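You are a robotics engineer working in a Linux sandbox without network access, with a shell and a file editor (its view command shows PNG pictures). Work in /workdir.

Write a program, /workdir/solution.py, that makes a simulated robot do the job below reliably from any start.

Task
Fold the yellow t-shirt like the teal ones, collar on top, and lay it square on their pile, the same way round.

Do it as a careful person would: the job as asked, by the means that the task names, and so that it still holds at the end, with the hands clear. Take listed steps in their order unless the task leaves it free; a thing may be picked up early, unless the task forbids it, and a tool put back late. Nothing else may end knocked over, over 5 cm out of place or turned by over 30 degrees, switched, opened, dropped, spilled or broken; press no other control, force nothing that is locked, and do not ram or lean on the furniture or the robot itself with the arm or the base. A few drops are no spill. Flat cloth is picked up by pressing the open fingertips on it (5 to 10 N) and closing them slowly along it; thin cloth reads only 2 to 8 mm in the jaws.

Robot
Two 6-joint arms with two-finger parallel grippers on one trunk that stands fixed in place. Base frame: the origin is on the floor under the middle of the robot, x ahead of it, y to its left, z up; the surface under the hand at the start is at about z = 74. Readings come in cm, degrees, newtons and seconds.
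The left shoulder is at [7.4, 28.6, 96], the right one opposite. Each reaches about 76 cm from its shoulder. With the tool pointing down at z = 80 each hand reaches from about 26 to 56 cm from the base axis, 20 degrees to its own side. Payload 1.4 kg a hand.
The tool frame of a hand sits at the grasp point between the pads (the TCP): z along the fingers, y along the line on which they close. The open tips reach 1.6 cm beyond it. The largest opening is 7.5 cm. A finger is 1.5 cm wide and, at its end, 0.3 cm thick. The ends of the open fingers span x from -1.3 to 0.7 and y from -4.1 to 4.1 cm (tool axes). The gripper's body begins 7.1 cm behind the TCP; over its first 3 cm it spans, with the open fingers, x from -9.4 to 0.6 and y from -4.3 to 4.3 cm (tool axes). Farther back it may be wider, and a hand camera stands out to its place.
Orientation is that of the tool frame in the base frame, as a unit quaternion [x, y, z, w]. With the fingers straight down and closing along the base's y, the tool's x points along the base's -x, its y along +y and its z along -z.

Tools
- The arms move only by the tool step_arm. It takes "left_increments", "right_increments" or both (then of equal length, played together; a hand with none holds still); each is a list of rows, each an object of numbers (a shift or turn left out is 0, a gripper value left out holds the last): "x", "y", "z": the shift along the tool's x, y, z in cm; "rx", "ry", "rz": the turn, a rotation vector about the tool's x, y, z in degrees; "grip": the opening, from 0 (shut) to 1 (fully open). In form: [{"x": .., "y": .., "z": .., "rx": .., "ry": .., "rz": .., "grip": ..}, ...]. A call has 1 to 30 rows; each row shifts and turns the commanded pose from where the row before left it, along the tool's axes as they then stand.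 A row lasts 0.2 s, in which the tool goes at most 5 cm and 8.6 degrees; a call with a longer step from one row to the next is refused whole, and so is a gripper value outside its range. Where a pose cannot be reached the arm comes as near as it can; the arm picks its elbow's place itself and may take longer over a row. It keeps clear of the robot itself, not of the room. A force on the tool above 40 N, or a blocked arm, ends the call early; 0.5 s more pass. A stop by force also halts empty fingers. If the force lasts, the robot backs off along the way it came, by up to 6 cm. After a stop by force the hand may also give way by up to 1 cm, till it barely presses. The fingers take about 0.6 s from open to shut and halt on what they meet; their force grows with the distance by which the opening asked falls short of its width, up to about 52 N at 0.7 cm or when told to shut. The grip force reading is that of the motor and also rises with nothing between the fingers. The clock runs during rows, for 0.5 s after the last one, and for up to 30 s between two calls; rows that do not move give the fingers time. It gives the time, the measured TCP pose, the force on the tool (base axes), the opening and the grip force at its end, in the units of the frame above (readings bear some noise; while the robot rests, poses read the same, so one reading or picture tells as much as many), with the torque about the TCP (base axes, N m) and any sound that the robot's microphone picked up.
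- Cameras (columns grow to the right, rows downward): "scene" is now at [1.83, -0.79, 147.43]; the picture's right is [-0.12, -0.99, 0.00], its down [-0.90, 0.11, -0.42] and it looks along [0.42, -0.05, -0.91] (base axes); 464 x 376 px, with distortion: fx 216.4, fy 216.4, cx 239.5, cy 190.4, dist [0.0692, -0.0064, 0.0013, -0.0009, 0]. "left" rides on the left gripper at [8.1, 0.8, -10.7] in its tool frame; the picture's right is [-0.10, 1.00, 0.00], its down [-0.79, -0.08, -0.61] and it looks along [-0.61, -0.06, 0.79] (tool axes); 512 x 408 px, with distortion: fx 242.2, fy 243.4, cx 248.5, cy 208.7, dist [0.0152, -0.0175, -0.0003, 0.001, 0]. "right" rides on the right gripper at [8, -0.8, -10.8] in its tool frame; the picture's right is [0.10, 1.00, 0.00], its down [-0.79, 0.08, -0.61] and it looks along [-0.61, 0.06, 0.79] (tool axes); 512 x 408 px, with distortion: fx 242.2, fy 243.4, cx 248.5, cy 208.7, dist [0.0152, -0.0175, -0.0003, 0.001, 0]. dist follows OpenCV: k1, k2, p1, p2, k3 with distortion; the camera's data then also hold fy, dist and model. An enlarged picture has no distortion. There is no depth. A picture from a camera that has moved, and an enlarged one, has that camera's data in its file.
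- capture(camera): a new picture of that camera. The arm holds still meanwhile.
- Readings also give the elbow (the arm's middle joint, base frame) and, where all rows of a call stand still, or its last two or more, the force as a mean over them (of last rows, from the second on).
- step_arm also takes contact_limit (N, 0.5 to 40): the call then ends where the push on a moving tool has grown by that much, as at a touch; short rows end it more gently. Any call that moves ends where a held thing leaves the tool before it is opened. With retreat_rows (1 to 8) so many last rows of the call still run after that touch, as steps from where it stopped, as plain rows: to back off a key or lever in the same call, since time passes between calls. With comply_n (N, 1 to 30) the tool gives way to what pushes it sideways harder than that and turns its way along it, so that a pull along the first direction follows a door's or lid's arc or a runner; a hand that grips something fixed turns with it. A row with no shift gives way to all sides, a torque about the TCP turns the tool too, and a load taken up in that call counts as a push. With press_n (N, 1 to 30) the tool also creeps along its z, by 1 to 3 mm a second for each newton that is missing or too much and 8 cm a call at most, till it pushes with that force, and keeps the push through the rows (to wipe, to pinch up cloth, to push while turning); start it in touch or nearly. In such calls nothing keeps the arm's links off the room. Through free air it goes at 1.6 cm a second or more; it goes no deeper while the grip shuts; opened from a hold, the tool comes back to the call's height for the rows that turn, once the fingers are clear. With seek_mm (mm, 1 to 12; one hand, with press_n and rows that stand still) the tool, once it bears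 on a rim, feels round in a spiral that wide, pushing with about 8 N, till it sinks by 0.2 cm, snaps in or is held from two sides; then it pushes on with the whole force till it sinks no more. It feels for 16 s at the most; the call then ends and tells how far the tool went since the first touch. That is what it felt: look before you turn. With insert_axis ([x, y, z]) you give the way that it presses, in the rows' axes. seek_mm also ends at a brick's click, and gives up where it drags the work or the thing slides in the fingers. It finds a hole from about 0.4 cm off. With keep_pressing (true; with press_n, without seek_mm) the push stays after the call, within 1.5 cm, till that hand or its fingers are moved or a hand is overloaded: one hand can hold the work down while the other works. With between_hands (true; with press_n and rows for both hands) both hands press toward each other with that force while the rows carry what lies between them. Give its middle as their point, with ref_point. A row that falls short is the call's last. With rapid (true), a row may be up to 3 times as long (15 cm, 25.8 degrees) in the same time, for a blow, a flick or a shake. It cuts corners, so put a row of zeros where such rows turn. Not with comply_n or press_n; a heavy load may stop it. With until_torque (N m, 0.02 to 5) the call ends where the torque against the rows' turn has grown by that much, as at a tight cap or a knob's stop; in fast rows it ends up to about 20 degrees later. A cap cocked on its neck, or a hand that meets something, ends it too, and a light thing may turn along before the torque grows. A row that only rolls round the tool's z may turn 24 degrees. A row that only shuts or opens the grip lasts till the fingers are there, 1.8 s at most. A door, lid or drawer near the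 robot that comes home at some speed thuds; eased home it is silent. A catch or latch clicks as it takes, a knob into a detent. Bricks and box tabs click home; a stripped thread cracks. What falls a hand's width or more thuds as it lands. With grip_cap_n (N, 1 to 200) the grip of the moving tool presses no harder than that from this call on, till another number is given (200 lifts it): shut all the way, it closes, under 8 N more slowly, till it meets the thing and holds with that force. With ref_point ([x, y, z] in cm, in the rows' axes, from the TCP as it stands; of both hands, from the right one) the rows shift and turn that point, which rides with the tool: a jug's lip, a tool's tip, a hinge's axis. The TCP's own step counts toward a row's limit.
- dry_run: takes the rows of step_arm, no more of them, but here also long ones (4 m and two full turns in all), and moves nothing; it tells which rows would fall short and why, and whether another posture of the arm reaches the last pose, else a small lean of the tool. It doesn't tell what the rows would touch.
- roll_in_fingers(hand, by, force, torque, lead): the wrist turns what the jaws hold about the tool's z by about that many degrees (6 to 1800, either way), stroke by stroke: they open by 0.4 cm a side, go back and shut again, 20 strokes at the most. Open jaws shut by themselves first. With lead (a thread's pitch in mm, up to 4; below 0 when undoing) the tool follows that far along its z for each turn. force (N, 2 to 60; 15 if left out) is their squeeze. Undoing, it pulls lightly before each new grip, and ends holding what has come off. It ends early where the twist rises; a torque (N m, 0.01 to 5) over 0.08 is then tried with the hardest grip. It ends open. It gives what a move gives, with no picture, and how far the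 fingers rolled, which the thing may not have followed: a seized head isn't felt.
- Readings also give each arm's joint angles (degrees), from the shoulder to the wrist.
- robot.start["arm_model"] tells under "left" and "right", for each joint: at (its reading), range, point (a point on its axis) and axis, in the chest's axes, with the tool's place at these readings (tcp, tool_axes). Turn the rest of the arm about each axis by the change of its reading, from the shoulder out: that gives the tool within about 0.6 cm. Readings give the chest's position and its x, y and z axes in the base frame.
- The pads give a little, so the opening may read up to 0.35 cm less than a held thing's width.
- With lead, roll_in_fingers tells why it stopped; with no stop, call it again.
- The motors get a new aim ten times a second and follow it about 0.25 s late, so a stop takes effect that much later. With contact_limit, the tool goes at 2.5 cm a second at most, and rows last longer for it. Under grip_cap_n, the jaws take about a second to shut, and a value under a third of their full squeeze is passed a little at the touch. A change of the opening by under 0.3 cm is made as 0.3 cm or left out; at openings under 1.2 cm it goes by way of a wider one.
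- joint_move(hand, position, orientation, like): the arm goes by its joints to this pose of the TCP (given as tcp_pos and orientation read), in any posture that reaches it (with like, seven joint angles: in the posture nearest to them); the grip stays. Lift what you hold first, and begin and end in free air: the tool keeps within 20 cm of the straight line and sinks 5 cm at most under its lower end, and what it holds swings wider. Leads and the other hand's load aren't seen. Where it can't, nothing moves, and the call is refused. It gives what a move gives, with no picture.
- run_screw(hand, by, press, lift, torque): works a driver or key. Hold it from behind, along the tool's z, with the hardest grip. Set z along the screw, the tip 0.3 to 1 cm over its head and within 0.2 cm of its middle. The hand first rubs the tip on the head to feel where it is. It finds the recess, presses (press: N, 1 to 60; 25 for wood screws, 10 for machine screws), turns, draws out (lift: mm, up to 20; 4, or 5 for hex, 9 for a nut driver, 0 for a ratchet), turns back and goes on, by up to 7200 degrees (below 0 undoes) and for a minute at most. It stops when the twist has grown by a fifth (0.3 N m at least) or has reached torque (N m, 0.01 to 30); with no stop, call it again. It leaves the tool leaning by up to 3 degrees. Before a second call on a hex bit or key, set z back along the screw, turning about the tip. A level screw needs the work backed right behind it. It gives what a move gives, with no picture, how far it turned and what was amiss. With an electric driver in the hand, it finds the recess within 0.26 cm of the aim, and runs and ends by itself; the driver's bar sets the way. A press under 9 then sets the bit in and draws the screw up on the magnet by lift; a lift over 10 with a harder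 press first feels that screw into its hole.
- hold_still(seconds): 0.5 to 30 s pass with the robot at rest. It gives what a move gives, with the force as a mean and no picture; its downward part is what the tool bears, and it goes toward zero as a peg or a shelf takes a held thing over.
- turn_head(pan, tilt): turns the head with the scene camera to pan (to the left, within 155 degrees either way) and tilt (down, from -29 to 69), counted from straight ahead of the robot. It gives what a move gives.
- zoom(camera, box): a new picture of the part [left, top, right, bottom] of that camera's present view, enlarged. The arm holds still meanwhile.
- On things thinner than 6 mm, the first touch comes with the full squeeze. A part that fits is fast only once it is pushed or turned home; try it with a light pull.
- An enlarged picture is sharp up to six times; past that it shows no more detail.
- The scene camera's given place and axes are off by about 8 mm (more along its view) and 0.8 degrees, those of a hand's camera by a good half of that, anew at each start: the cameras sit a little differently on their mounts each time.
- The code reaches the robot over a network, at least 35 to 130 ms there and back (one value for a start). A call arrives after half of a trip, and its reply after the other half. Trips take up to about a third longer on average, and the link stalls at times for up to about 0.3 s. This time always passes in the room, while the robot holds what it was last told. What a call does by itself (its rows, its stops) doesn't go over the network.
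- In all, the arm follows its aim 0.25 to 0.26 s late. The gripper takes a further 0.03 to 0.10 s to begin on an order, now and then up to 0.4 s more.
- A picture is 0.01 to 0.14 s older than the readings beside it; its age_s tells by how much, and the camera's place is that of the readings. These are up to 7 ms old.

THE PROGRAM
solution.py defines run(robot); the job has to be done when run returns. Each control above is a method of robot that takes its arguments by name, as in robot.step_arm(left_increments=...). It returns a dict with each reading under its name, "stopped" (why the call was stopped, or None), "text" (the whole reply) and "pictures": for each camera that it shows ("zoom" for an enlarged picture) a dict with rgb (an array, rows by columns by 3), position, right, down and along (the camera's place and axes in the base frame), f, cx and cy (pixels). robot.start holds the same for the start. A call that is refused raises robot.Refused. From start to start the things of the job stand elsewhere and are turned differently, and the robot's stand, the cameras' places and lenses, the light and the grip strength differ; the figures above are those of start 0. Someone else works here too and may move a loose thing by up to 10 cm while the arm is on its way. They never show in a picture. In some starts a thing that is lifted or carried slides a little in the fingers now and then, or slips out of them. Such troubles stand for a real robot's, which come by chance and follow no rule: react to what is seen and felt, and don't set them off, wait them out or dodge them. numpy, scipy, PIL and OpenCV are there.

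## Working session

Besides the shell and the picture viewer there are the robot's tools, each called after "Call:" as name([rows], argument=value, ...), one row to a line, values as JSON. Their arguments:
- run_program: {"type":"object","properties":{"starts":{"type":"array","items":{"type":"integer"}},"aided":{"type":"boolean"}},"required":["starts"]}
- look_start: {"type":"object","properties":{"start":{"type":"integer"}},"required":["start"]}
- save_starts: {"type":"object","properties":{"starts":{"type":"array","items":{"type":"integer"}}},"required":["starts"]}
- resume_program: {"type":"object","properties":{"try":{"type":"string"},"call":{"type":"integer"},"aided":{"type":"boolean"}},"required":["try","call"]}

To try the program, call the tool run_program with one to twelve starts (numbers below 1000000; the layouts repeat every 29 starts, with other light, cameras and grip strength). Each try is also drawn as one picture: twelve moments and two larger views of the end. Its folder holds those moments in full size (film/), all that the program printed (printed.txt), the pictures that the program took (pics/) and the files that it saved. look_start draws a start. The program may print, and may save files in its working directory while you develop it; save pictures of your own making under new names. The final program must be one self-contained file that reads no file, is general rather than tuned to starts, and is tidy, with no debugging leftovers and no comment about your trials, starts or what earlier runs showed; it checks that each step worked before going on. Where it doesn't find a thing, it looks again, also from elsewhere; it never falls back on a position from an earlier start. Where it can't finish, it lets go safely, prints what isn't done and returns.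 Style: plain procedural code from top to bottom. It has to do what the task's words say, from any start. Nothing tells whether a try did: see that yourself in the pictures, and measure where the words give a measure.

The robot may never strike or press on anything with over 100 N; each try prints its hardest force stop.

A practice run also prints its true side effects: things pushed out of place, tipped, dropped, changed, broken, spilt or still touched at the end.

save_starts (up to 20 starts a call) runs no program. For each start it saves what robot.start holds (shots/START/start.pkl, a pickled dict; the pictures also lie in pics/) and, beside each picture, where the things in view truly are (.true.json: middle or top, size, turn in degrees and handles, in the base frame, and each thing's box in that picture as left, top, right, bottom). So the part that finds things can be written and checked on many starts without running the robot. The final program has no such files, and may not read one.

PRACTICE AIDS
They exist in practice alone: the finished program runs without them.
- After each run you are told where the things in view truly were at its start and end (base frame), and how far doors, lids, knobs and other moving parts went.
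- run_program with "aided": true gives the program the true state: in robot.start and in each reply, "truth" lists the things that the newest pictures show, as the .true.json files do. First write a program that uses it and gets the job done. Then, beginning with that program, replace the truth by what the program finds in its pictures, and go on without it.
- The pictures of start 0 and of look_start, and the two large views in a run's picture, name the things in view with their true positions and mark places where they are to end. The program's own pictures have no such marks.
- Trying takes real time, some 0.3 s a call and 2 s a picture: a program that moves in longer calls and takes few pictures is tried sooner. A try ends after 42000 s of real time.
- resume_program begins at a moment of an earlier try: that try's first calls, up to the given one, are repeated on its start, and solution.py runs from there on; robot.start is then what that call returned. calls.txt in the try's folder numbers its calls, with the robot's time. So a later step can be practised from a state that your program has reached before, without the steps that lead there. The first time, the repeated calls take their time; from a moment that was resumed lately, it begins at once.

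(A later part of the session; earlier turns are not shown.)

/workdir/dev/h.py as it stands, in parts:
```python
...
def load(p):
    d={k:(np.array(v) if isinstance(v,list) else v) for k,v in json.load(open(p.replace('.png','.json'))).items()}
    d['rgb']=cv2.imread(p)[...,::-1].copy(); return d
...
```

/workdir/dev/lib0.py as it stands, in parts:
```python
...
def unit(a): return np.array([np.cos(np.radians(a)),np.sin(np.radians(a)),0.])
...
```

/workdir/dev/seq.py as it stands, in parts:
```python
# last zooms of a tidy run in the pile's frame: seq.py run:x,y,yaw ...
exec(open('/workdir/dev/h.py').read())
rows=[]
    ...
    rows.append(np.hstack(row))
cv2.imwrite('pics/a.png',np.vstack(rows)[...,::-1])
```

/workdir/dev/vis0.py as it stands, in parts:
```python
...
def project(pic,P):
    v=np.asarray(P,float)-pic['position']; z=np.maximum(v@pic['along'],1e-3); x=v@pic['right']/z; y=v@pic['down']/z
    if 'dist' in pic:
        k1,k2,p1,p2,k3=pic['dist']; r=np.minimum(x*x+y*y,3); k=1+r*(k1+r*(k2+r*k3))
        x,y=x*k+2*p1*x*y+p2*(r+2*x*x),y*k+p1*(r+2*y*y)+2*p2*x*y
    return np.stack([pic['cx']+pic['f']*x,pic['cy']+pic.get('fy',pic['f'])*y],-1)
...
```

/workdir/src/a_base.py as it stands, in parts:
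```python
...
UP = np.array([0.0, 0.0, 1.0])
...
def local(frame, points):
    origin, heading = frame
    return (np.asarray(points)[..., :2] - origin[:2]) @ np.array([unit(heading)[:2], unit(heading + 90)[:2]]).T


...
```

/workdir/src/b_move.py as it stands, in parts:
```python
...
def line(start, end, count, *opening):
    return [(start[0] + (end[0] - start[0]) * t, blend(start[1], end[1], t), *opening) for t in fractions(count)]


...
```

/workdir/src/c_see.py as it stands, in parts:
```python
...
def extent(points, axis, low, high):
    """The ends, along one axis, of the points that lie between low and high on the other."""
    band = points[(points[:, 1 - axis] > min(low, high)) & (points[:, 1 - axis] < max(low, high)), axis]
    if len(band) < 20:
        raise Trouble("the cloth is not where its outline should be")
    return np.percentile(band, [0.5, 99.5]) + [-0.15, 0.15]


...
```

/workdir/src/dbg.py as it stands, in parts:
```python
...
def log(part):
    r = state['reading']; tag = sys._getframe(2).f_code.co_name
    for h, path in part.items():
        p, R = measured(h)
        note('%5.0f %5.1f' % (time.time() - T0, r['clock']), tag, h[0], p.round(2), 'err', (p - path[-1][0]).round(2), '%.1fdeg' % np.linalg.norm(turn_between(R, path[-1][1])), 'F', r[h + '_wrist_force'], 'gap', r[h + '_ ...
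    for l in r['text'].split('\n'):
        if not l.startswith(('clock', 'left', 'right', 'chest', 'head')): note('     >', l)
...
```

```bash
cd /workdir; cat runs/056_start323/log.txt | cut -c1-200 | grep -v "'size'" | sed -n '/half \[/,/hem /p' | grep -v truth; python3 dev/lat.py 056
cat > dev/lay.py <<'P'
exec(open('/workdir/dev/h.py').read())
rows=[]
for a in sys.argv[1:]:
    d=sorted(glob.glob('runs/*'+a))[-1]; k=pickle.load(open(sorted(glob.glob(d+'/k*_lay.pkl'))[-1],'rb')); fr,hem=k['frame'],k['hem']; row=[]
    e=extent(k['lying'],1,hem-5,hem-1.5)
    for (pic,tips,_),z in zip(k['shots'],(10.3,7,2.8,1.2)):
        s=14; U,V=np.meshgrid(hem+8-np.arange(22*s)/s,15-np.arange(30*s)/s,indexing='ij')
        uv=project(pic,fr[0]+U[...,None]*unit(fr[1])+V[...,None]*unit(fr[1]+90)+z*UP).astype('f4'); im=cv2.remap(pic['rgb'],uv[...,0],uv[...,1],cv2.INTER_LINEAR)
        for v in e: cv2.line(im,(int((15-v)*s),0),(int((15-v)*s),22*s),(0,0,255))
        cv2.line(im,(0,8*s),(30*s,8*s),(0,0,255))
        for t in (tips or {}).values(): u,v=local(fr,t); cv2.circle(im,(int((15-v)*s),int((hem+8-u)*s)),3,(255,0,0),-1)
        cv2.putText(im,d[-3:],(2,12),0,.45,(255,0,0)); row.append(im)
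    rows.append(np.hstack(row))
cv2.imwrite('pics/a.png',np.vstack(rows)[...,::-1])
P
python3 dev/lay.py 056_start295 056_start331 056_start344 056_start328 056_start281
```

```text
   half [26.1 -0.3 74. ] 0.1 length 39.7
  627  86.8 press_on l [27.21  6.46 78.71] err [ 0.2  -0.01  0.01] 0.5deg F [-0.6, 0.3, 1.4] gap 4.38 0.0 
  627  86.8 press_on r [26.54 -5.35 78.93] err [-0.03 -0.01  0.23] 0.3deg F [0.1, -0.2, 1.2] gap 4.41 0.0 
   locate left [ 1.35  0.38 -0.29  5.45  1.98 -3.02] share 0.96 55 [ 0.02 -0.24 -0.  ]
   locate right [ 0.33 -0.62  0.08 -0.26  1.94 -1.07] share 1.00 76 [-0.01 -0.06  0.  ]
  647  88.9 press_on l [26.74  6.4  75.51] err [ 0.13 -0.02  0.57] 0.4deg F [-1.5, 1.3, 4.2] gap 4.38 0.4 stopped in row 4 (left hand): the force on the tool passed its limit at 40 N (the readings are
  647  88.9 press_on r [27.68 -6.78 75.47] err [-0.12  0.01  0.53] 0.4deg F [-0.2, 0.2, 0.0] gap 4.41 0.0 stopped in row 4 (left hand): the force on the tool passed its limit at 40 N (the readings are
     > stops so far: 1, the hardest at 40 N
     > stopped in row 4 (left hand): the force on the tool passed its limit at 40 N (the readings are from after the stop); the commanded pose is now the measured one
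TROUBLE folding it in half stopped in row 4 (left hand): the force on the tool passed its limit at 40 N (the readings are from after the stop); the commanded pose is now the measured one
  697  91.8 let_go l [26.65  6.44 76.19] err [-0.08  0.05 -0.12] 0.2deg F [-0.3, -0.3, -1.6] gap 3.48 0.0 
  697  91.8 let_go r [27.68 -6.8  76.25] err [-0.01 -0.02 -0.03] 0.2deg F [0.0, 0.5, -0.2] gap 3.51 0.0 
     > stops so far: 1, the hardest at 40 N
  712  95.2 park l [33.14 32.92 90.95] err [ 0.14 -0.08 -0.05] 0.9deg F [-1.6, 0.5, -0.2] gap 3.48 0.0 
  712  95.2 park r [ 32.93 -29.05  91.14] err [-0.07 -0.05  0.14] 0.3deg F [-1.3, 0.5, -0.5] gap 3.51 0.0 
     > stops so far: 1, the hardest at 40 N
== step 3 at 95.2
   strip [65.3 -0.4 74. ] -180.4 seen 0.99 excess 1.3
   half [25.8 -0.3 74. ] 0.5 length 39.6
  717  98.9 press_on l [26.5   6.49 78.83] err [ 0.09 -0.1   0.13] 0.3deg F [0.2, -0.1, 0.8] gap 4.38 0.1 
  717  98.9 press_on r [27.53 -6.7  78.77] err [ 0.11 -0.04  0.07] 0.4deg F [0.1, -0.3, 0.6] gap 4.41 0.0 
     > stops so far: 1, the hardest at 40 N
   locate left [ 1.44  0.49 -0.29  5.    2.24 -3.05] share 0.99 98 [-0.03 -0.19 -0.04]
   locate right [ 0.28 -0.86  0.05  1.12  1.83 -2.18] share 1.00 76 [-0.01 -0.06  0.  ]
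  732 100.8 press_on l [26.3   6.63 75.23] err [-0.01  0.14  0.35] 0.3deg F [-3.0, 3.9, 28.0] gap 4.38 0.1 
  732 100.8 press_on r [27.55 -6.43 74.9 ] err [ 0.08 -0.01  0.02] 0.2deg F [0.3, -1.2, 1.7] gap 4.41 0.2 
     > stops so far: 1, the hardest at 40 N
  757 102.0 press_on l [26.34  6.67 75.36] err [0.03 0.18 0.48] 0.5deg F [0.1, 0.2, 8.7] gap 4.38 0.0 
  757 102.0 press_on r [27.64 -6.22 74.48] err [ 0.17  0.2  -0.4 ] 0.2deg F [-0.8, -0.9, 3.7] gap 4.41 0.1 
     > stops so far: 1, the hardest at 40 N
  782 103.4 press_on l [26.34  6.67 75.36] err [0.02 0.22 0.59] 0.5deg F [-0.2, 0.5, 7.8] gap 4.38 0.1 
  782 103.4 press_on r [27.59 -6.19 74.45] err [ 0.04 -0.05  0.24] 0.1deg F [-1.9, -3.5, 8.2] gap 4.41 0.1 
     > stops so far: 1, the hardest at 40 N
  814 105.2 pinch l [28.45  6.27 75.44] err [-0.06 -0.22  0.61] 1.2deg F [-2.2, -0.2, 7.9] gap 0.35 47.5 
  814 105.2 pinch r [29.92 -5.65 74.5 ] err [0.14 0.33 0.62] 1.2deg F [-1.6, 0.1, 6.2] gap 0.38 42.7 
     > stops so far: 1, the hardest at 40 N
  858 107.5 carry l [19.8   6.79 90.12] err [-0.04 -0.2   0.62] 1.4deg F [1.4, -1.4, 1.4] gap 0.35 47.1 
  858 107.5 carry r [21.14 -6.15 89.97] err [-0.01  0.39  0.47] 1.2deg F [0.5, 2.0, 0.2] gap 0.38 42.3 
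     > stops so far: 1, the hardest at 40 N
   hem 22.7 aside 0.1 [-9.26174883  8.03386727] [-8.98279043  9.17198549]
056_start261 neck-hem: back   0.0 laid   1.4 slid   1.4 end   0.8 | aside 0.6 hemw 17.1 shw 17.9 corners 11.8 hem turn -3 hem moved [ 0.1 -0.1]
056_start267 neck-hem: back  -0.6 laid   2.3 slid   2.3 end   1.8 | aside 1.4 hemw 17.2 shw 18.2 corners 12.6 hem turn -8 hem moved [ 1.1 -0.6]
056_start275 neck-hem: back  -1.5 laid   1.6 slid   1.5 end  -0.7 | aside 2.6 hemw 17.7 shw 18.7 corners 12.7 hem turn -2 hem moved [ 0.5 -0.2]
056_start281 neck-hem: back  -1.8 laid   1.0 slid   1.1 end   0.0 | aside 0.9 hemw 17.5 shw 18.1 corners 12.6 hem turn -3 hem moved [0.  0.1]
056_start295 neck-hem: back  -2.9 laid   1.4 slid   1.2 end  -1.3 | aside 2.8 hemw 16.9 shw 17.9 corners 11.9 hem turn -3 hem moved [0.2 0.1]
056_start303 neck-hem: back   0.1 laid   2.5 slid   2.5 end   1.5 | aside 1.6 hemw 17.7 shw 17.8 corners 12.1 hem turn -4 hem moved [ 0.9 -0.5]
056_start319 neck-hem: back   0.8 laid   0.3 slid   0.2 end  -1.4 | aside -2.0 hemw 16.6 shw 18.4 corners 10.8 hem turn -0 hem moved [0.9 0.5]
056_start323 neck-hem: back   1.0 laid   1.5 slid   1.4 end  -0.1 | aside 0.1 hemw 17.3 shw 18.2 corners 11.8 hem turn -3 hem moved [ 0.6 -0.4]
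056_start325 neck-hem: back  -2.1 laid   1.3 slid   1.1 end  -0.2 | aside 1.8 hemw 17.5 shw 18.4 corners 11.3 hem turn -5 hem moved [ 0.6 -0.2]
056_start328 neck-hem: back  -0.7 laid   0.2 slid   0.2 end  -1.6 | aside 1.2 hemw 18.5 shw 17.3 corners 12.2 hem turn -2 hem moved [-0.3  0.4]
056_start331 neck-hem: back  -0.8 laid   1.5 slid   1.3 end   0.8 | aside 0.1 hemw 17.5 shw 17.9 corners 13.2 hem turn -3 hem moved [0.5 0. ]
056_start344 neck-hem: back  -1.3 laid   1.3 slid   1.3 end  -0.5 | aside 1.7 hemw 17.6 shw 17.9 corners 10.5 hem turn -3 hem moved [ 0.7 -0.1]
[-0.  -0.8  1.4  1.3 -0.1] [0.  1.1 0.6 0.6 1.1]
[[ 1.  -0.   0.   0.2]
 [-0.   1.   1.   0.8]
 [ 0.   1.   1.   0.8]
 [ 0.2  0.8  0.8  1. ]]
creep -1.4247422061145778 0.6624223392512772
```

View /workdir/pics/a.png

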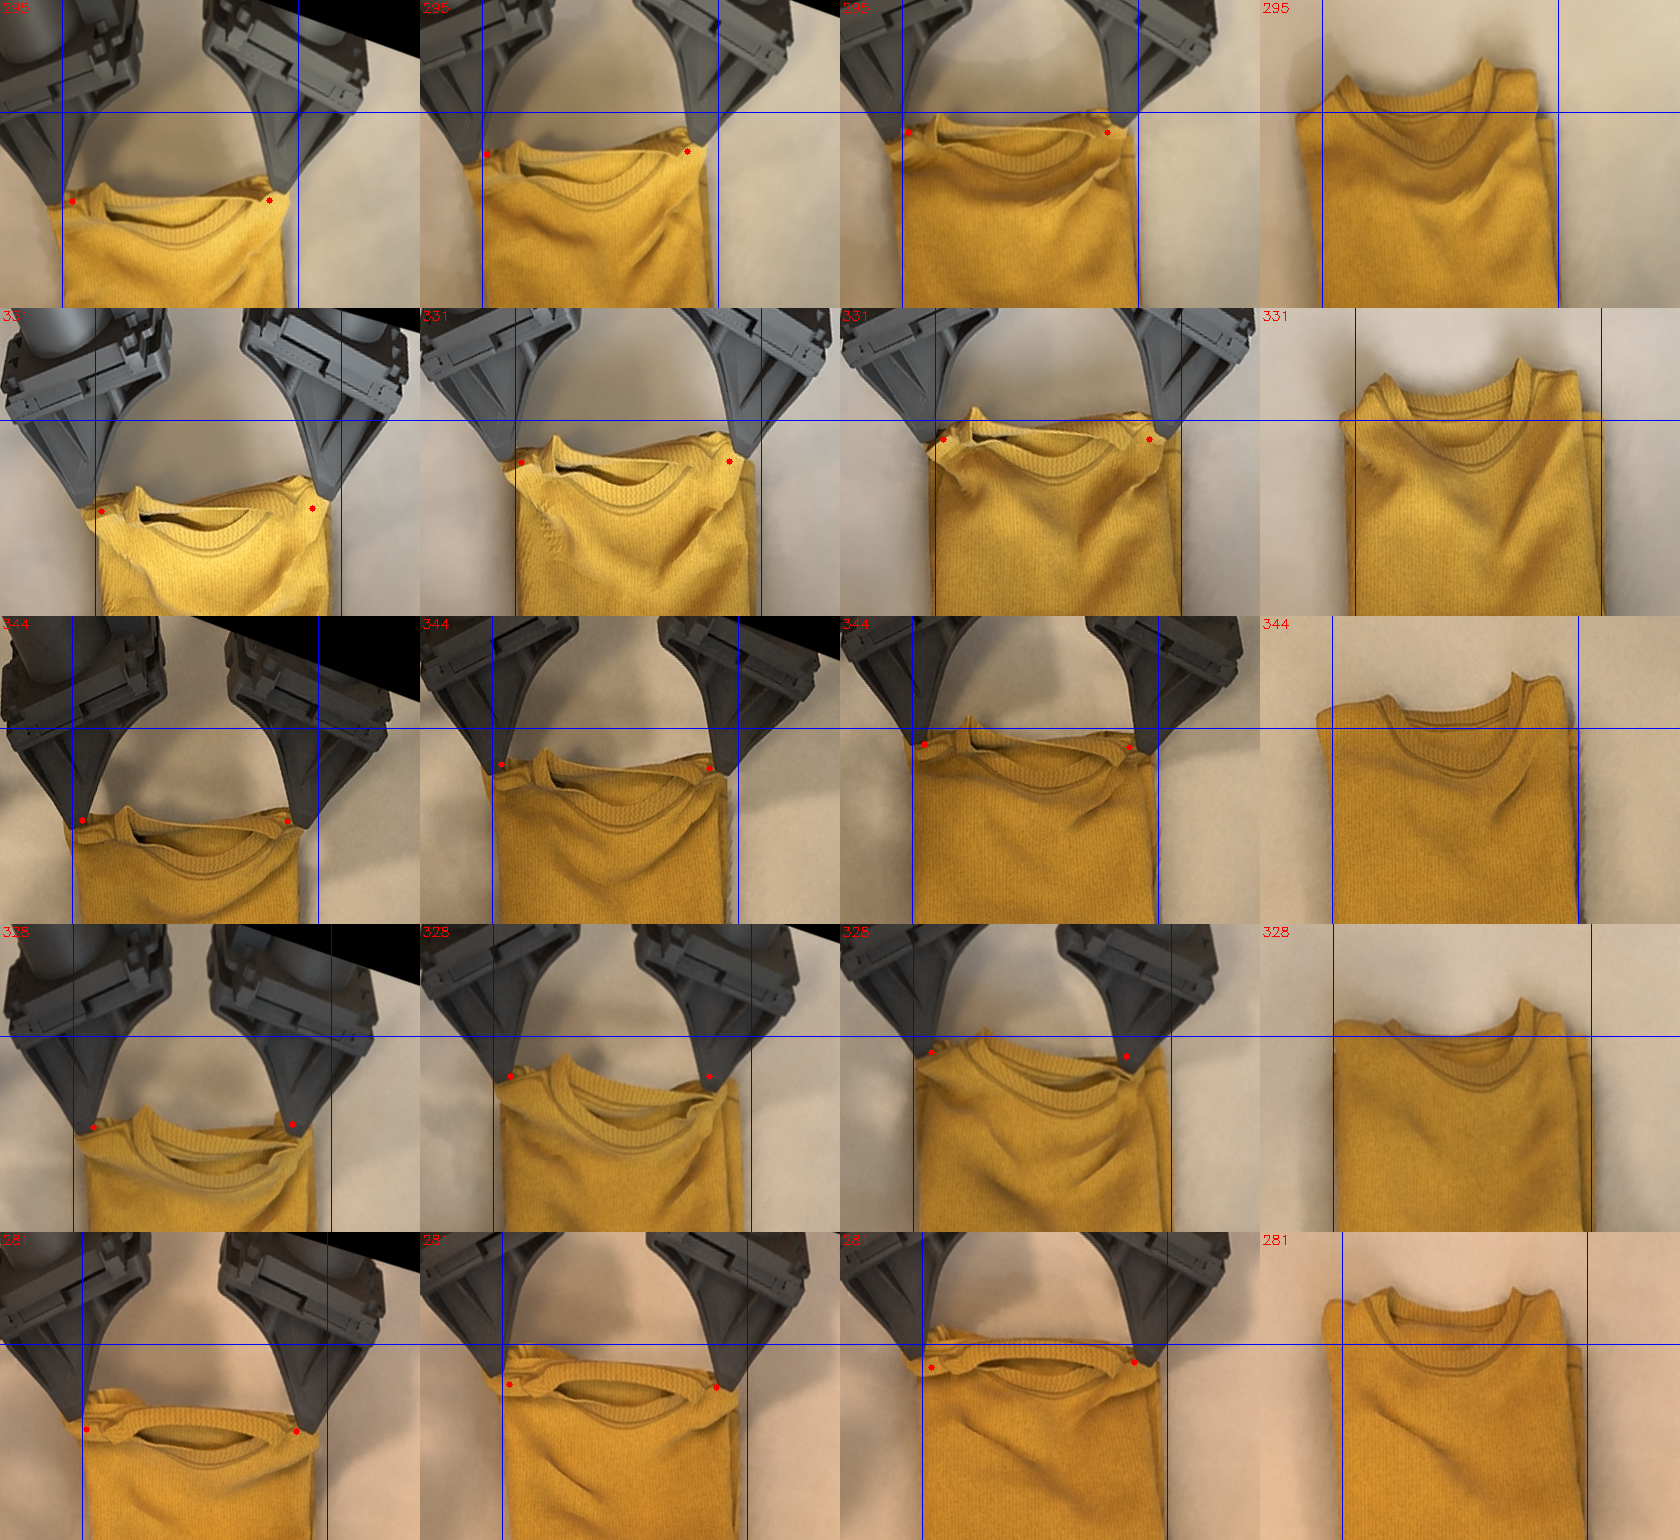

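```bash
cd /workdir && cat dev/hv.py | cut -c1-240; echo ----; cat dev/dr.py | cut -c1-240; ls runs/056_start295/pics | grep png | tail -8
```

```text
# hand camera's top view at the end, in the pile's frame
exec(open('/workdir/dev/h.py').read())
import re
ims=[]
for a in sys.argv[1:]:
    d=sorted(glob.glob('runs/*'+a))[-1]
    m=re.findall(r'pile \[ *(\S+) +(\S+) +\S+ *\] (\S+)',open(d+'/log.txt').read())[-1]; fr=(np.array([float(m[0]),float(m[1]),74]),float(m[2]))
    pic=[p for p in map(load,sorted(glob.glob(d+'/pics/*zoom.png'))[-12:]) if p['position'][2]<130][-1]
    s=16; U,V=np.meshgrid(15-np.arange(30*s)/s,15-np.arange(30*s)/s,indexing='ij'); o=np.zeros(2)
    for _ in range(2):
        uv=project(pic,fr[0]+(U+o[0])[...,None]*unit(fr[1])+(V+o[1])[...,None]*unit(fr[1]+90)+5.3*UP).astype('f4'); im=cv2.remap(pic['rgb'],uv[...,0],uv[...,1],cv2.INTER_LINEAR)
        k=largest(cv2.remap(colours(pic)['yellow'].astype('f4'),uv[...,0],uv[...,1],cv2.INTER_LINEAR)>.5); o+=[U[k].mean(),V[k].mean()]
    r=cv2.minAreaRect(np.argwhere(k)[:,::-1].astype('f4')); cv2.polylines(im,[cv2.boxPoints(r).astype('i4')],True,(0,0,255)); w,h=np.array(r[1])/s
    if abs((r[2]+90)%180-90)>45: w,h=h,w
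    cv2.putText(im,d[5:]+' %.1f wide %.1f long fill %.2f'%(w,h,k.sum()/np.prod(r[1])),(2,14),0,.5,(255,0,0)); ims.append(im)
n=min(4,len(ims))
while len(ims)%n: ims.append(ims[0]*0)
cv2.imwrite('pics/a.png',np.vstack([np.hstack(ims[i:i+n]) for i in range(0,len(ims),n)])[...,::-1])
----
# teal drag against heights at the halts
exec(open('/workdir/dev/h.py').read())
import re,ast
for d in sys.argv[1:]:
    L=open(d+'/log.txt').read().split('\n'); s=int(d.split('start')[-1])%29; fr=shot(s)[2] or shot(s+29)[2]
    I=[k for k,l in enumerate(L) if ' pinch r' in l]
    if not any('trailing' in l for l in L[I[-1]:]): continue
    out=[d[5:],'x%.0f y%.0f'%tuple(fr[0][:2]),'gap'+L[I[-1]].split('gap')[1].split()[0],'z%.1f'%float(re.findall(r'\[(.*?)\]',L[I[-1]])[0].split()[2])]
    for l in L[I[-1]:]:
        if ' carry r' in l: out.append('| z%.1f'%float(re.findall(r'\[(.*?)\]',l)[0].split()[2]))
        if 'truth' in l:
            t=ast.literal_eval(l[l.index('{'):])
            if 'neck' in t: out.append('v%.1f c%.1f top%.1f'%(local(fr,t['centre'])[1],t['centre'][2],t['top_z']))
            elif t['centre'][2]>76: out.append('D%.1f'%abs(local(fr,t['centre'])[1]))
        if 'stroke_off' in l: break
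    print(*out)
169_zoom.png
170_right.png
173_scene.png
174_zoom.png
178_zoom.png
180_zoom.png
182_scene.png
183_zoom.png
```

```bash
cd /workdir && python3 dev/hv.py $(ls -d runs/056_* | sed 's/runs.//'); python3 dev/dr.py runs/056_*
```

```text
056_start261 x32 y-46 gap0.87 z74.8 | z82.4 v16.8 c77.6 top84.5 D0.0 | z86.4 v8.6 c80.1 top88.5 D0.0 | z87.6 v3.8 c82.3 top89.7 D0.0 | z80.3 v-0.1 c79.5 top82.9 D0.0
056_start267 x44 y-46 gap0.65 z75.1 | z83.0 v15.6 c78.1 top85.2 D0.0 | z86.3 v8.7 c80.2 top88.3 D0.0 | z87.5 v4.6 c82.1 top89.4 D0.0 | z80.3 v0.7 c79.4 top82.4 D0.0
056_start275 x28 y-55 gap0.85 z74.5 | z82.5 v15.9 c78.2 top85.7 D0.0 | z86.2 v8.4 c80.6 top89.4 D0.0 | z87.4 v4.0 c82.5 top90.4 D0.0 | z80.3 v-0.1 c79.4 top83.1 D0.0
056_start281 x38 y-56 gap0.62 z74.5 | z82.5 v16.5 c77.7 top84.9 D0.0 | z86.5 v8.6 c80.2 top88.9 D0.0 | z87.4 v4.7 c82.1 top89.8 D0.0 | z80.1 v0.8 c79.5 top82.5 D0.0
056_start295 x31 y-44 gap0.84 z74.3 | z82.5 v15.7 c77.8 top85.4 D0.0 | z86.3 v8.2 c80.2 top89.0 D0.0 | z87.5 v3.6 c82.0 top90.2 D1.5 | z80.3 v0.1 c79.5 top83.6 D1.5
056_start303 x38 y-48 gap0.62 z74.7 | z82.8 v15.3 c77.8 top85.0 D0.0 | z86.3 v8.7 c80.1 top88.3 D0.0 | z87.3 v3.9 c81.9 top89.5 D1.3 | z80.2 v0.1 c79.4 top82.9 D1.3
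056_start319 x32 y-46 gap0.61 z74.7 | z82.3 v16.1 c77.9 top85.1 D0.0 | z86.2 v8.3 c80.5 top88.9 D0.0 | z87.4 v3.5 c82.6 top90.2 D0.0 | z80.4 v0.1 c79.6 top83.5 D0.0
056_start323 x33 y-35 gap0.64 z74.5 | z82.5 v15.0 c77.9 top84.9 D0.0 | z86.2 v7.8 c80.6 top88.6 D0.0 | z87.1 v3.1 c82.5 top89.5 D0.0 | z80.4 v-0.4 c79.5 top83.0 D0.0
056_start325 x44 y-46 gap0.87 z75.0 | z82.8 v16.2 c78.7 top85.7 D0.0 | z86.4 v8.4 c81.3 top89.3 D0.0 | z87.5 v4.3 c83.1 top90.5 D0.0 | z80.3 v0.4 c79.6 top83.4 D0.0
056_start328 x37 y-34 gap0.6 z74.8 | z82.6 v16.6 c77.4 top84.6 D0.0 | z86.8 v8.6 c80.2 top88.9 D0.0 | z87.8 v4.1 c82.2 top89.9 D0.0 | z80.4 v-0.2 c79.4 top83.0 D0.0
056_start331 x32 y-48 gap0.64 z74.2 | z82.7 v15.5 c78.3 top85.3 D0.0 | z86.4 v8.4 c80.7 top88.9 D0.0 | z87.3 v4.4 c82.3 top89.6 D0.0 | z80.2 v0.5 c79.4 top82.6 D0.0
056_start344 x45 y-41 gap0.56 z74.9 | z82.7 v15.8 c77.7 top84.8 D0.0 | z86.3 v8.8 c80.0 top88.3 D0.0 | z87.4 v4.3 c82.0 top89.4 D0.0 | z80.2 v0.3 c79.4 top82.2 D0.0
```

View /workdir/pics/a.png

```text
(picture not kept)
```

```bash
cd /workdir && cat > dev/cr.py <<'P'
import glob,sys,re,numpy as np
np.set_printoptions(suppress=True,precision=1,linewidth=200)
A=[]
for d in sorted(sum([glob.glob('runs/%s*'%a) for a in sys.argv[1:]],[])):
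    L=open(d+'/log.txt').read().split('\n')
    I=[k for k,l in enumerate(L) if 'trailing' in l]
    if len(I)!=3: continue
    i0=[k for k,l in enumerate(L[:I[0]]) if l.startswith('   packet [')][-1]
    T=[eval(l[9:]) for l in L[i0:] if l.startswith('   truth') and 'neck' in l]
    if len(T)!=7: continue
    r=[]
    for t in T:
        a,b=np.array(t['own_corners'][:2]); n=np.array(t['neck']); e=(a-b)/np.linalg.norm(a-b)
        r.append(((n-(a+b)/2)@e,np.linalg.norm(a-b)))
    r=np.array(r); gap=float([l for l in L[:I[0]] if ' pinch r' in l][-1].split('gap')[1].split()[0])
    tw=float([l for l in L if l.startswith('   twist')][-1].split()[1])
    print(d[5:],'%5.1f'%r[0,0],r[1:,0]-r[0,0],'hem width',r[[0,3,6],1],'gap',gap,'twist',tw,'top',T[0]['top_z'],T[-2]['top_z'],T[-1]['top_z']); A.append([r[0,0],*(r[1:,0]-r[0,0]),gap,tw])
A=np.array(A); print(A.mean(0),A.std(0)); print(np.corrcoef(A.T)[6].round(2))
P
python3 dev/cr.py 053 056
```

```text
053_start262   0.4 [-0.5 -0.8 -0.7 -0.1  0.   0.2] hem width [10.3 11.4 11.7] gap 0.7 twist -2.1 top 78.0 82.7 81.9
053_start263   2.5 [-0.1 -0.4 -0.7 -0.9 -0.9 -0.9] hem width [10.2 11.6 11.7] gap 0.72 twist -12.1 top 78.0 82.8 81.9
053_start265   1.1 [-0.2 -0.3  0.2  0.4  0.5  0.5] hem width [11.8 11.8 11.8] gap 0.88 twist 1.3 top 77.1 81.4 81.1
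053_start268   1.2 [-0.7 -0.7 -0.5 -0.5 -0.3 -0.3] hem width [12.3 12.1 12.3] gap 0.47 twist 9.2 top 77.5 81.6 81.5
053_start270   1.4 [-0.7 -1.  -0.8 -0.3 -0.1 -0.1] hem width [12.5 12.7 12.7] gap 0.67 twist -3.2 top 77.6 82.1 81.8
053_start272   1.1 [-0.4 -0.6 -0.7 -0.2 -0.  -0. ] hem width [11.2 11.5 11.5] gap 0.82 twist 2.9 top 77.2 81.8 81.5
053_start273   2.2 [-0.9 -1.1 -1.1 -0.9 -0.6 -0.6] hem width [11.9 12.2 12.2] gap 0.65 twist -1.5 top 77.3 81.9 81.4
053_start278   0.1 [0.6 0.4 0.4 0.6 0.8 0.8] hem width [ 9.3 11.6 11.5] gap 0.6 twist -14.2 top 77.7 82.0 81.5
053_start279   0.9 [-0.4 -0.4 -0.8 -1.1 -1.  -1. ] hem width [ 9.9 10.6 10.3] gap 0.49 twist -13.8 top 77.3 82.3 81.6
053_start280   0.3 [0.4 0.2 0.2 0.1 0.3 0.3] hem width [ 9.5 11.1 10.8] gap 0.67 twist 4.3 top 77.2 81.6 81.5
053_start281   3.0 [-0.4 -0.9 -0.9 -0.3 -0.2  0. ] hem width [12.3 12.1 12.4] gap 0.62 twist -6.9 top 77.3 81.8 81.3
053_start286   0.9 [-1.  -1.4 -1.5 -1.1 -1.  -0.9] hem width [12.3 12.9 12.6] gap 0.59 twist -10.4 top 77.6 82.0 81.5
056_start261   1.5 [-0.8 -1.1 -1.  -0.4 -0.2 -0.2] hem width [11.8 11.7 11.8] gap 0.87 twist -2.0 top 77.2 82.2 81.7
056_start267   2.3 [-0.7 -1.1 -0.9 -0.3 -0.2 -0.2] hem width [12.4 12.7 12.9] gap 0.65 twist -22.8 top 77.9 82.1 81.7
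056_start275   1.6 [-1.8 -2.4 -2.6 -2.  -1.8 -1.8] hem width [12.6 12.6 12.5] gap 0.85 twist -6.8 top 77.7 82.4 81.7
056_start281   0.9 [-0.8 -1.2 -1.1 -0.6 -0.5 -0.5] hem width [12.5 13.1 12.8] gap 0.62 twist 1.5 top 77.6 82.3 81.9
056_start295   1.2 [-1.9 -2.7 -2.6 -2.2 -2.  -2. ] hem width [11.8 12.  12.2] gap 0.84 twist 9.6 top 77.4 82.2 81.6
056_start303   2.6 [-1.  -1.6 -1.6 -1.  -0.8 -0.8] hem width [11.9 13.  13. ] gap 0.62 twist -2.2 top 77.6 82.1 81.6
056_start319  -0.2 [-1.  -1.8 -1.8 -1.3 -1.2 -1.3] hem width [10.  10.2 10. ] gap 0.61 twist -5.9 top 77.8 82.6 81.7
056_start323   1.8 [-1.2 -1.4 -1.6 -1.2 -1.1 -1. ] hem width [11.7 11.7 11.7] gap 0.64 twist 2.0 top 77.9 82.6 81.7
056_start325   1.1 [-1.1 -1.6 -1.4 -1.1 -0.9 -0.9] hem width [12.  12.4 12.6] gap 0.87 twist -10.3 top 77.8 82.7 82.4
056_start328   0.0 [-1.2 -1.8 -2.1 -1.8 -1.6 -1.6] hem width [11.1 12.6 11.9] gap 0.6 twist 7.4 top 77.7 82.1 81.7
056_start331   1.3 [-0.6 -0.8 -0.6 -0.5 -0.4 -0.3] hem width [13.2 13.2 13.1] gap 0.64 twist -6.0 top 77.7 82.3 81.8
056_start344   1.2 [-0.8 -1.1 -1.8 -1.3 -1.4 -1.4] hem width [10.5 10.5 10.6] gap 0.56 twist -1.7 top 77.3 82.1 81.4
[ 1.3 -0.7 -1.1 -1.1 -0.8 -0.6 -0.6  0.7 -3.5] [0.8 0.6 0.7 0.8 0.7 0.7 0.7 0.1 7.7]
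[-0.1  0.8  0.8  0.9  1.   1.   1.  -0.  -0.1]
```

```bash
cd /workdir && cat dev/st.py | cut -c1-260; echo; diff <(grep -v '#DBG' runs/053_start270/solution.py) <(grep -v '#DBG' runs/056_start295/solution.py) | cut -c1-200 | head -70
```

```text
# stereo height maps from consecutive hand zooms
exec(open('/workdir/dev/h.py').read())
import re
ims=[]
for a in sys.argv[1:]:
    d=sorted(glob.glob('runs/*'+a))[-1]
    m=re.findall(r'pile \[ *(\S+) +(\S+) +\S+ *\] (\S+)',open(d+'/log.txt').read())[-1]; fr=(np.array([float(m[0]),float(m[1]),74]),float(m[2]))
    ps=[p for p in map(load,sorted(glob.glob(d+'/pics/*zoom.png'))) if p['position'][2]<130]
    s=16; U,V=np.meshgrid(14-np.arange(28*s)/s,14-np.arange(28*s)/s,indexing='ij')
    for p,q in zip(ps[0::2],ps[1::2]):
        def rect(pic):
            uv=project(pic,fr[0]+U[...,None]*unit(fr[1])+V[...,None]*unit(fr[1]+90)+6*UP).astype('f4'); return cv2.remap(cv2.GaussianBlur(pic['rgb'],(0,0),.7),uv[...,0],uv[...,1],cv2.INTER_LINEAR)
        A,B=rect(p),rect(q)
        def g(im):
            x=np.log(im[...,1].astype('f4')+10); x=cv2.GaussianBlur(x,(0,0),.7)-cv2.GaussianBlur(x,(0,0),4); return x/np.sqrt(cv2.GaussianBlur(x*x,(0,0),5)+1e-5)
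        a_,b_=g(A),g(B); best=None
        ds=np.arange(-14,14.1,.25)
        for dy in np.arange(-6,6.1,.5):
            sc=np.array([cv2.GaussianBlur(a_*cv2.warpAffine(b_,np.float32([[1,0,x],[0,1,dy]]),b_.shape[::-1]),(0,0),8) for x in ds[::4]]).max(0)[130:330,130:330].mean()
            if best is None or sc>best[0]: best=sc,dy
        C=np.array([cv2.GaussianBlur(a_*cv2.warpAffine(b_,np.float32([[1,0,x],[0,1,best[1]]]),b_.shape[::-1],flags=cv2.INTER_CUBIC),(0,0),8) for x in ds])
        D=ds[C.argmax(0)]/s; base=(q['position']-p['position'])@unit(fr[1]+90); Z=p['position'][2]-80
        H=2-Z*D/(base-D); k=largest(colours({'rgb':A})['yellow'])&largest(colours({'rgb':B})['yellow']); k=ndimage.binary_erosion(k,iterations=4)
        print(d,'dy',best,'base %.1f Z %.1f'%(base,Z),np.percentile(H[k],[5,50,90,97]).round(1))
        c=cv2.applyColorMap(np.clip((H-np.median(H[k])+2)/4*255,0,255).astype('u1'),cv2.COLORMAP_JET)[...,::-1]*k[...,None]
        ims.append(np.vstack([A,c.astype('u1')]))
cv2.imwrite('pics/a.png',np.hstack(ims)[...,::-1])

276c276
<     labels, count = ndimage.label(ndimage.binary_opening(mask, iterations=2))
---
>     labels, _ = ndimage.label(ndimage.binary_opening(mask, iterations=2))
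320c320,322
<             return footprint(zoom_on((low + high) / 2, max(high - low) / 2 + 5), colour, heights)
---
>             mask = footprint(zoom_on((low + high) / 2, max(high - low) / 2 + 5), colour, heights)
>             if mask.sum() > 1500:
>                 return mask
709c711
<     aside = np.clip(extent(lying, 1, hem - 5, hem - 1.5).mean() - shoulders.mean(), -3, 3) + 1.0
---
>     aside = np.clip(extent(lying, 1, hem - 5, hem - 1.5).mean() - shoulders.mean(), -3, 3) + 0.8
713c715,717
<     carry(route([*(stop(hem - short, aside * min(1, 6 / short), height, lean) for short, height, lean in way), end], step=3.5))
---
>     stops = [stop(hem - short, aside * min(1, 6 / short), height, lean) for short, height, lean in way]
>     for part in (stops[:3], stops[3:], [end]):
>         carry(route(part, step=3.5))
913,928d916
< 
< 
< _pat = pat_flat
< def pat_flat(frame):
<     _pat(frame)
<     top = lambda: [t['top_z'] for t in state['reading']['truth'] if 'neck' in t]
<     state['robot'].capture(camera='scene')
<     yaw, out = heading_of(frame[0] - SHOULDER["right"]), [top()]
<     for u, v in (0.5, -3), (7.5, -6.3), (4, 0), (0, 6.3), (-6.5, 6), (-6.5, 0), (-6.5, -6):
<         spot = place(frame, u, v, PILE_HEIGHT + 7)
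<         if spot[0] < 23: continue
<         above = on_readings({"right": (spot, tool(yaw, np.interp(spot[0], [23, 32], [-24, 0]), yaw))})
<         play(route([shifted(above, -depth * UP) for depth in (0, 3, 4.6, 4.6, 0)], 1.5, step=3.2))
<         out.append((u, v, top()))
<     note('   PATS', out)
<     play(route([{'right': within_reach('right', place(frame, -4, 2, 22), tool(frame[1]))}], 7.5)); state['robot'].zoom(camera='right', box=[70, 0, 430, 290])
```

```bash
cd /workdir && python3 dev/st.py 056_start295 056_start331 056_start344 056_start281
```

```text
runs/056_start295 dy (np.float32(0.62727815), np.float64(6.0)) base 3.9 Z 28.5 [2.3 3.3 4.8 5. ]
runs/056_start331 dy (np.float32(0.65154856), np.float64(6.0)) base 3.7 Z 28.2 [0.9 3.1 4.9 5.3]
runs/056_start344 dy (np.float32(0.7149314), np.float64(-1.0)) base 3.7 Z 28.3 [3.9 4.7 5.7 6.2]
runs/056_start281 dy (np.float32(0.73329645), np.float64(3.0)) base 3.7 Z 28.2 [2.  3.1 4.2 4.5]
```

View /workdir/pics/a.png

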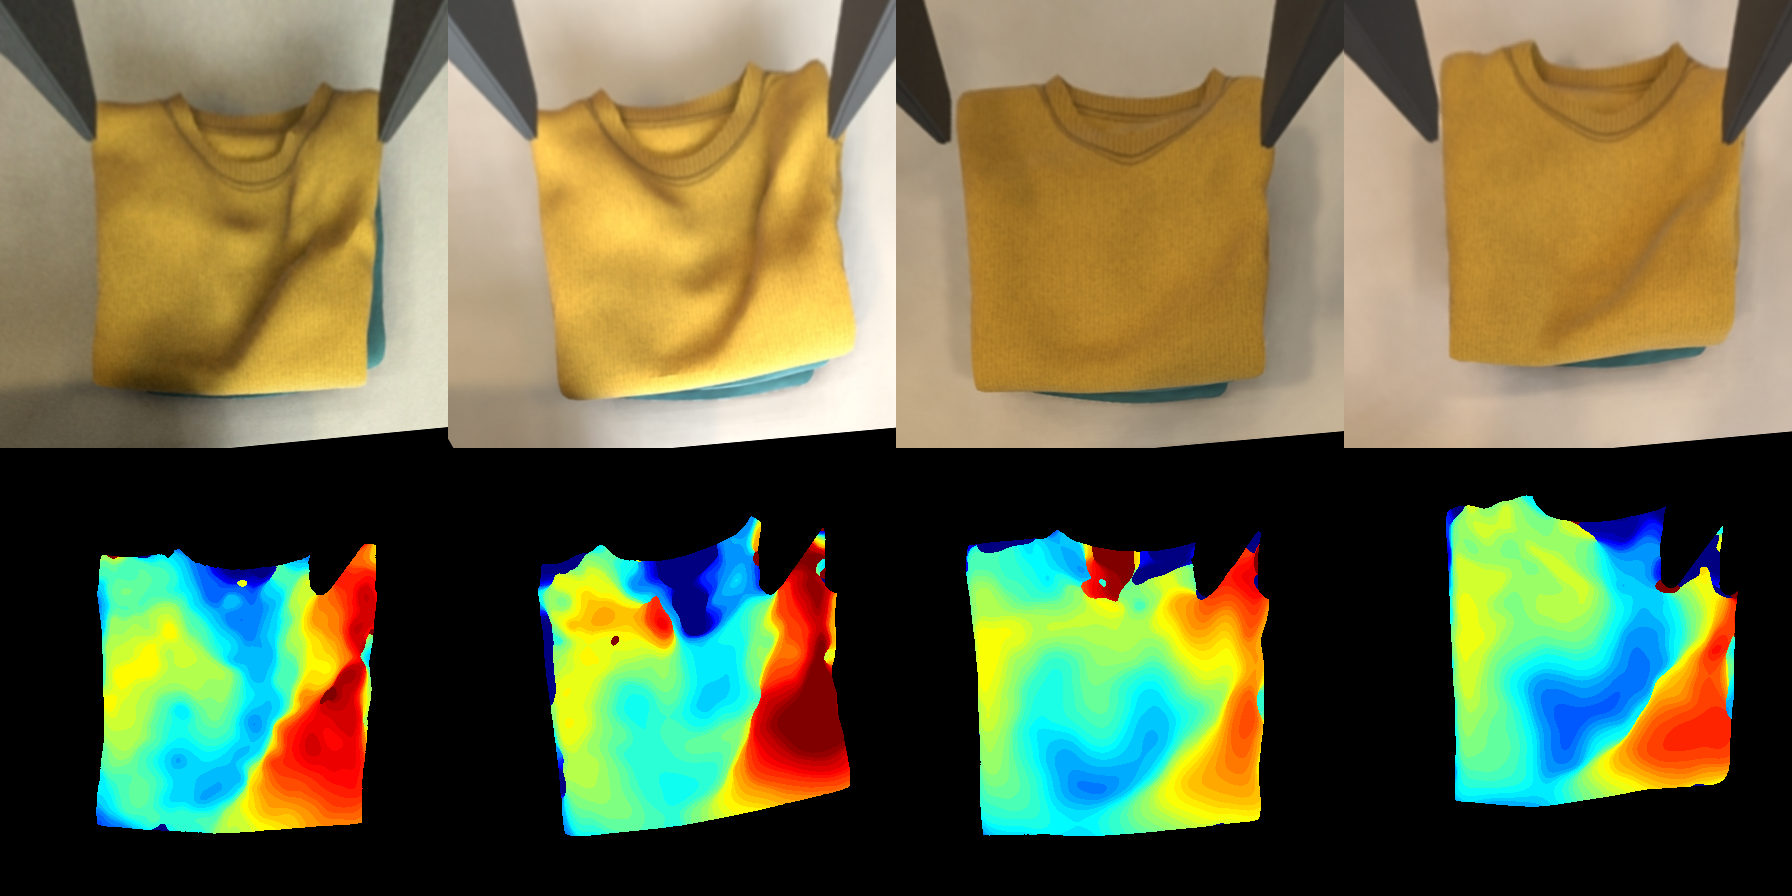

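```bash
cd /workdir && python3 - <<'P'
import glob,re,numpy as np
rows=[];S=[]
for d in sorted(glob.glob('runs/05[1236]_*')):
    try: L=open(d+'/log.txt').read().split('\n')
    except: continue
    seq={'l':[],'r':[]}
    for l in L:
        m=re.match(r' *\d+ +\S+ (\w+) ([lr]) \[(.*?)\] err \[(.*?)\] \S+ F \[(.*?)\]',l)
        if l.startswith('   twist'): S.append(np.mean([float(x) for x in l.split()[6:]]))
        if not m: continue
        if m[1]=='press_on': seq[m[2]].append((float(m[3].split()[2]),float(m[4].split()[2]),float(m[5].split(',')[2])))
        elif seq[m[2]]:
            s=seq[m[2]]; seq[m[2]]=[]
            if len(s)>2: rows.append((s[1][0]-s[1][1]-s[-1][0],s[1][2],len(s)-2,m[1]=='pinch',s[1][0]-s[2][0],s[2][2]))
R=np.array(rows); print(len(R),'gap to contact',np.percentile(R[:,0],[0,1,5,25,50,75,95,99,100]).round(2)); print('force on arrival',np.percentile(R[:,1],[50,90,95,98,99,100]).round(1),(R[:,1]>10).sum()); print('calls',np.bincount(R[:,2].astype(int)))
print('sink in first call when still free',np.percentile(R[R[:,5]<1.5,4],[5,50,95]).round(2)); print('surplus',np.mean(S).round(2),np.std(S).round(2),np.percentile(S,[0,100]))
P
```

```text
575 gap to contact [-0.55 -0.46 -0.2   0.    0.18  0.37  0.57  0.7   0.82]
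force on arrival [ 1.2  5.3  7.8 11.3 13.3 28. ] 16
calls [  0 481  94]
sink in first call when still free [0.4  0.43 0.8 ]
surplus 0.37 0.68 [-1.2  2. ]
```

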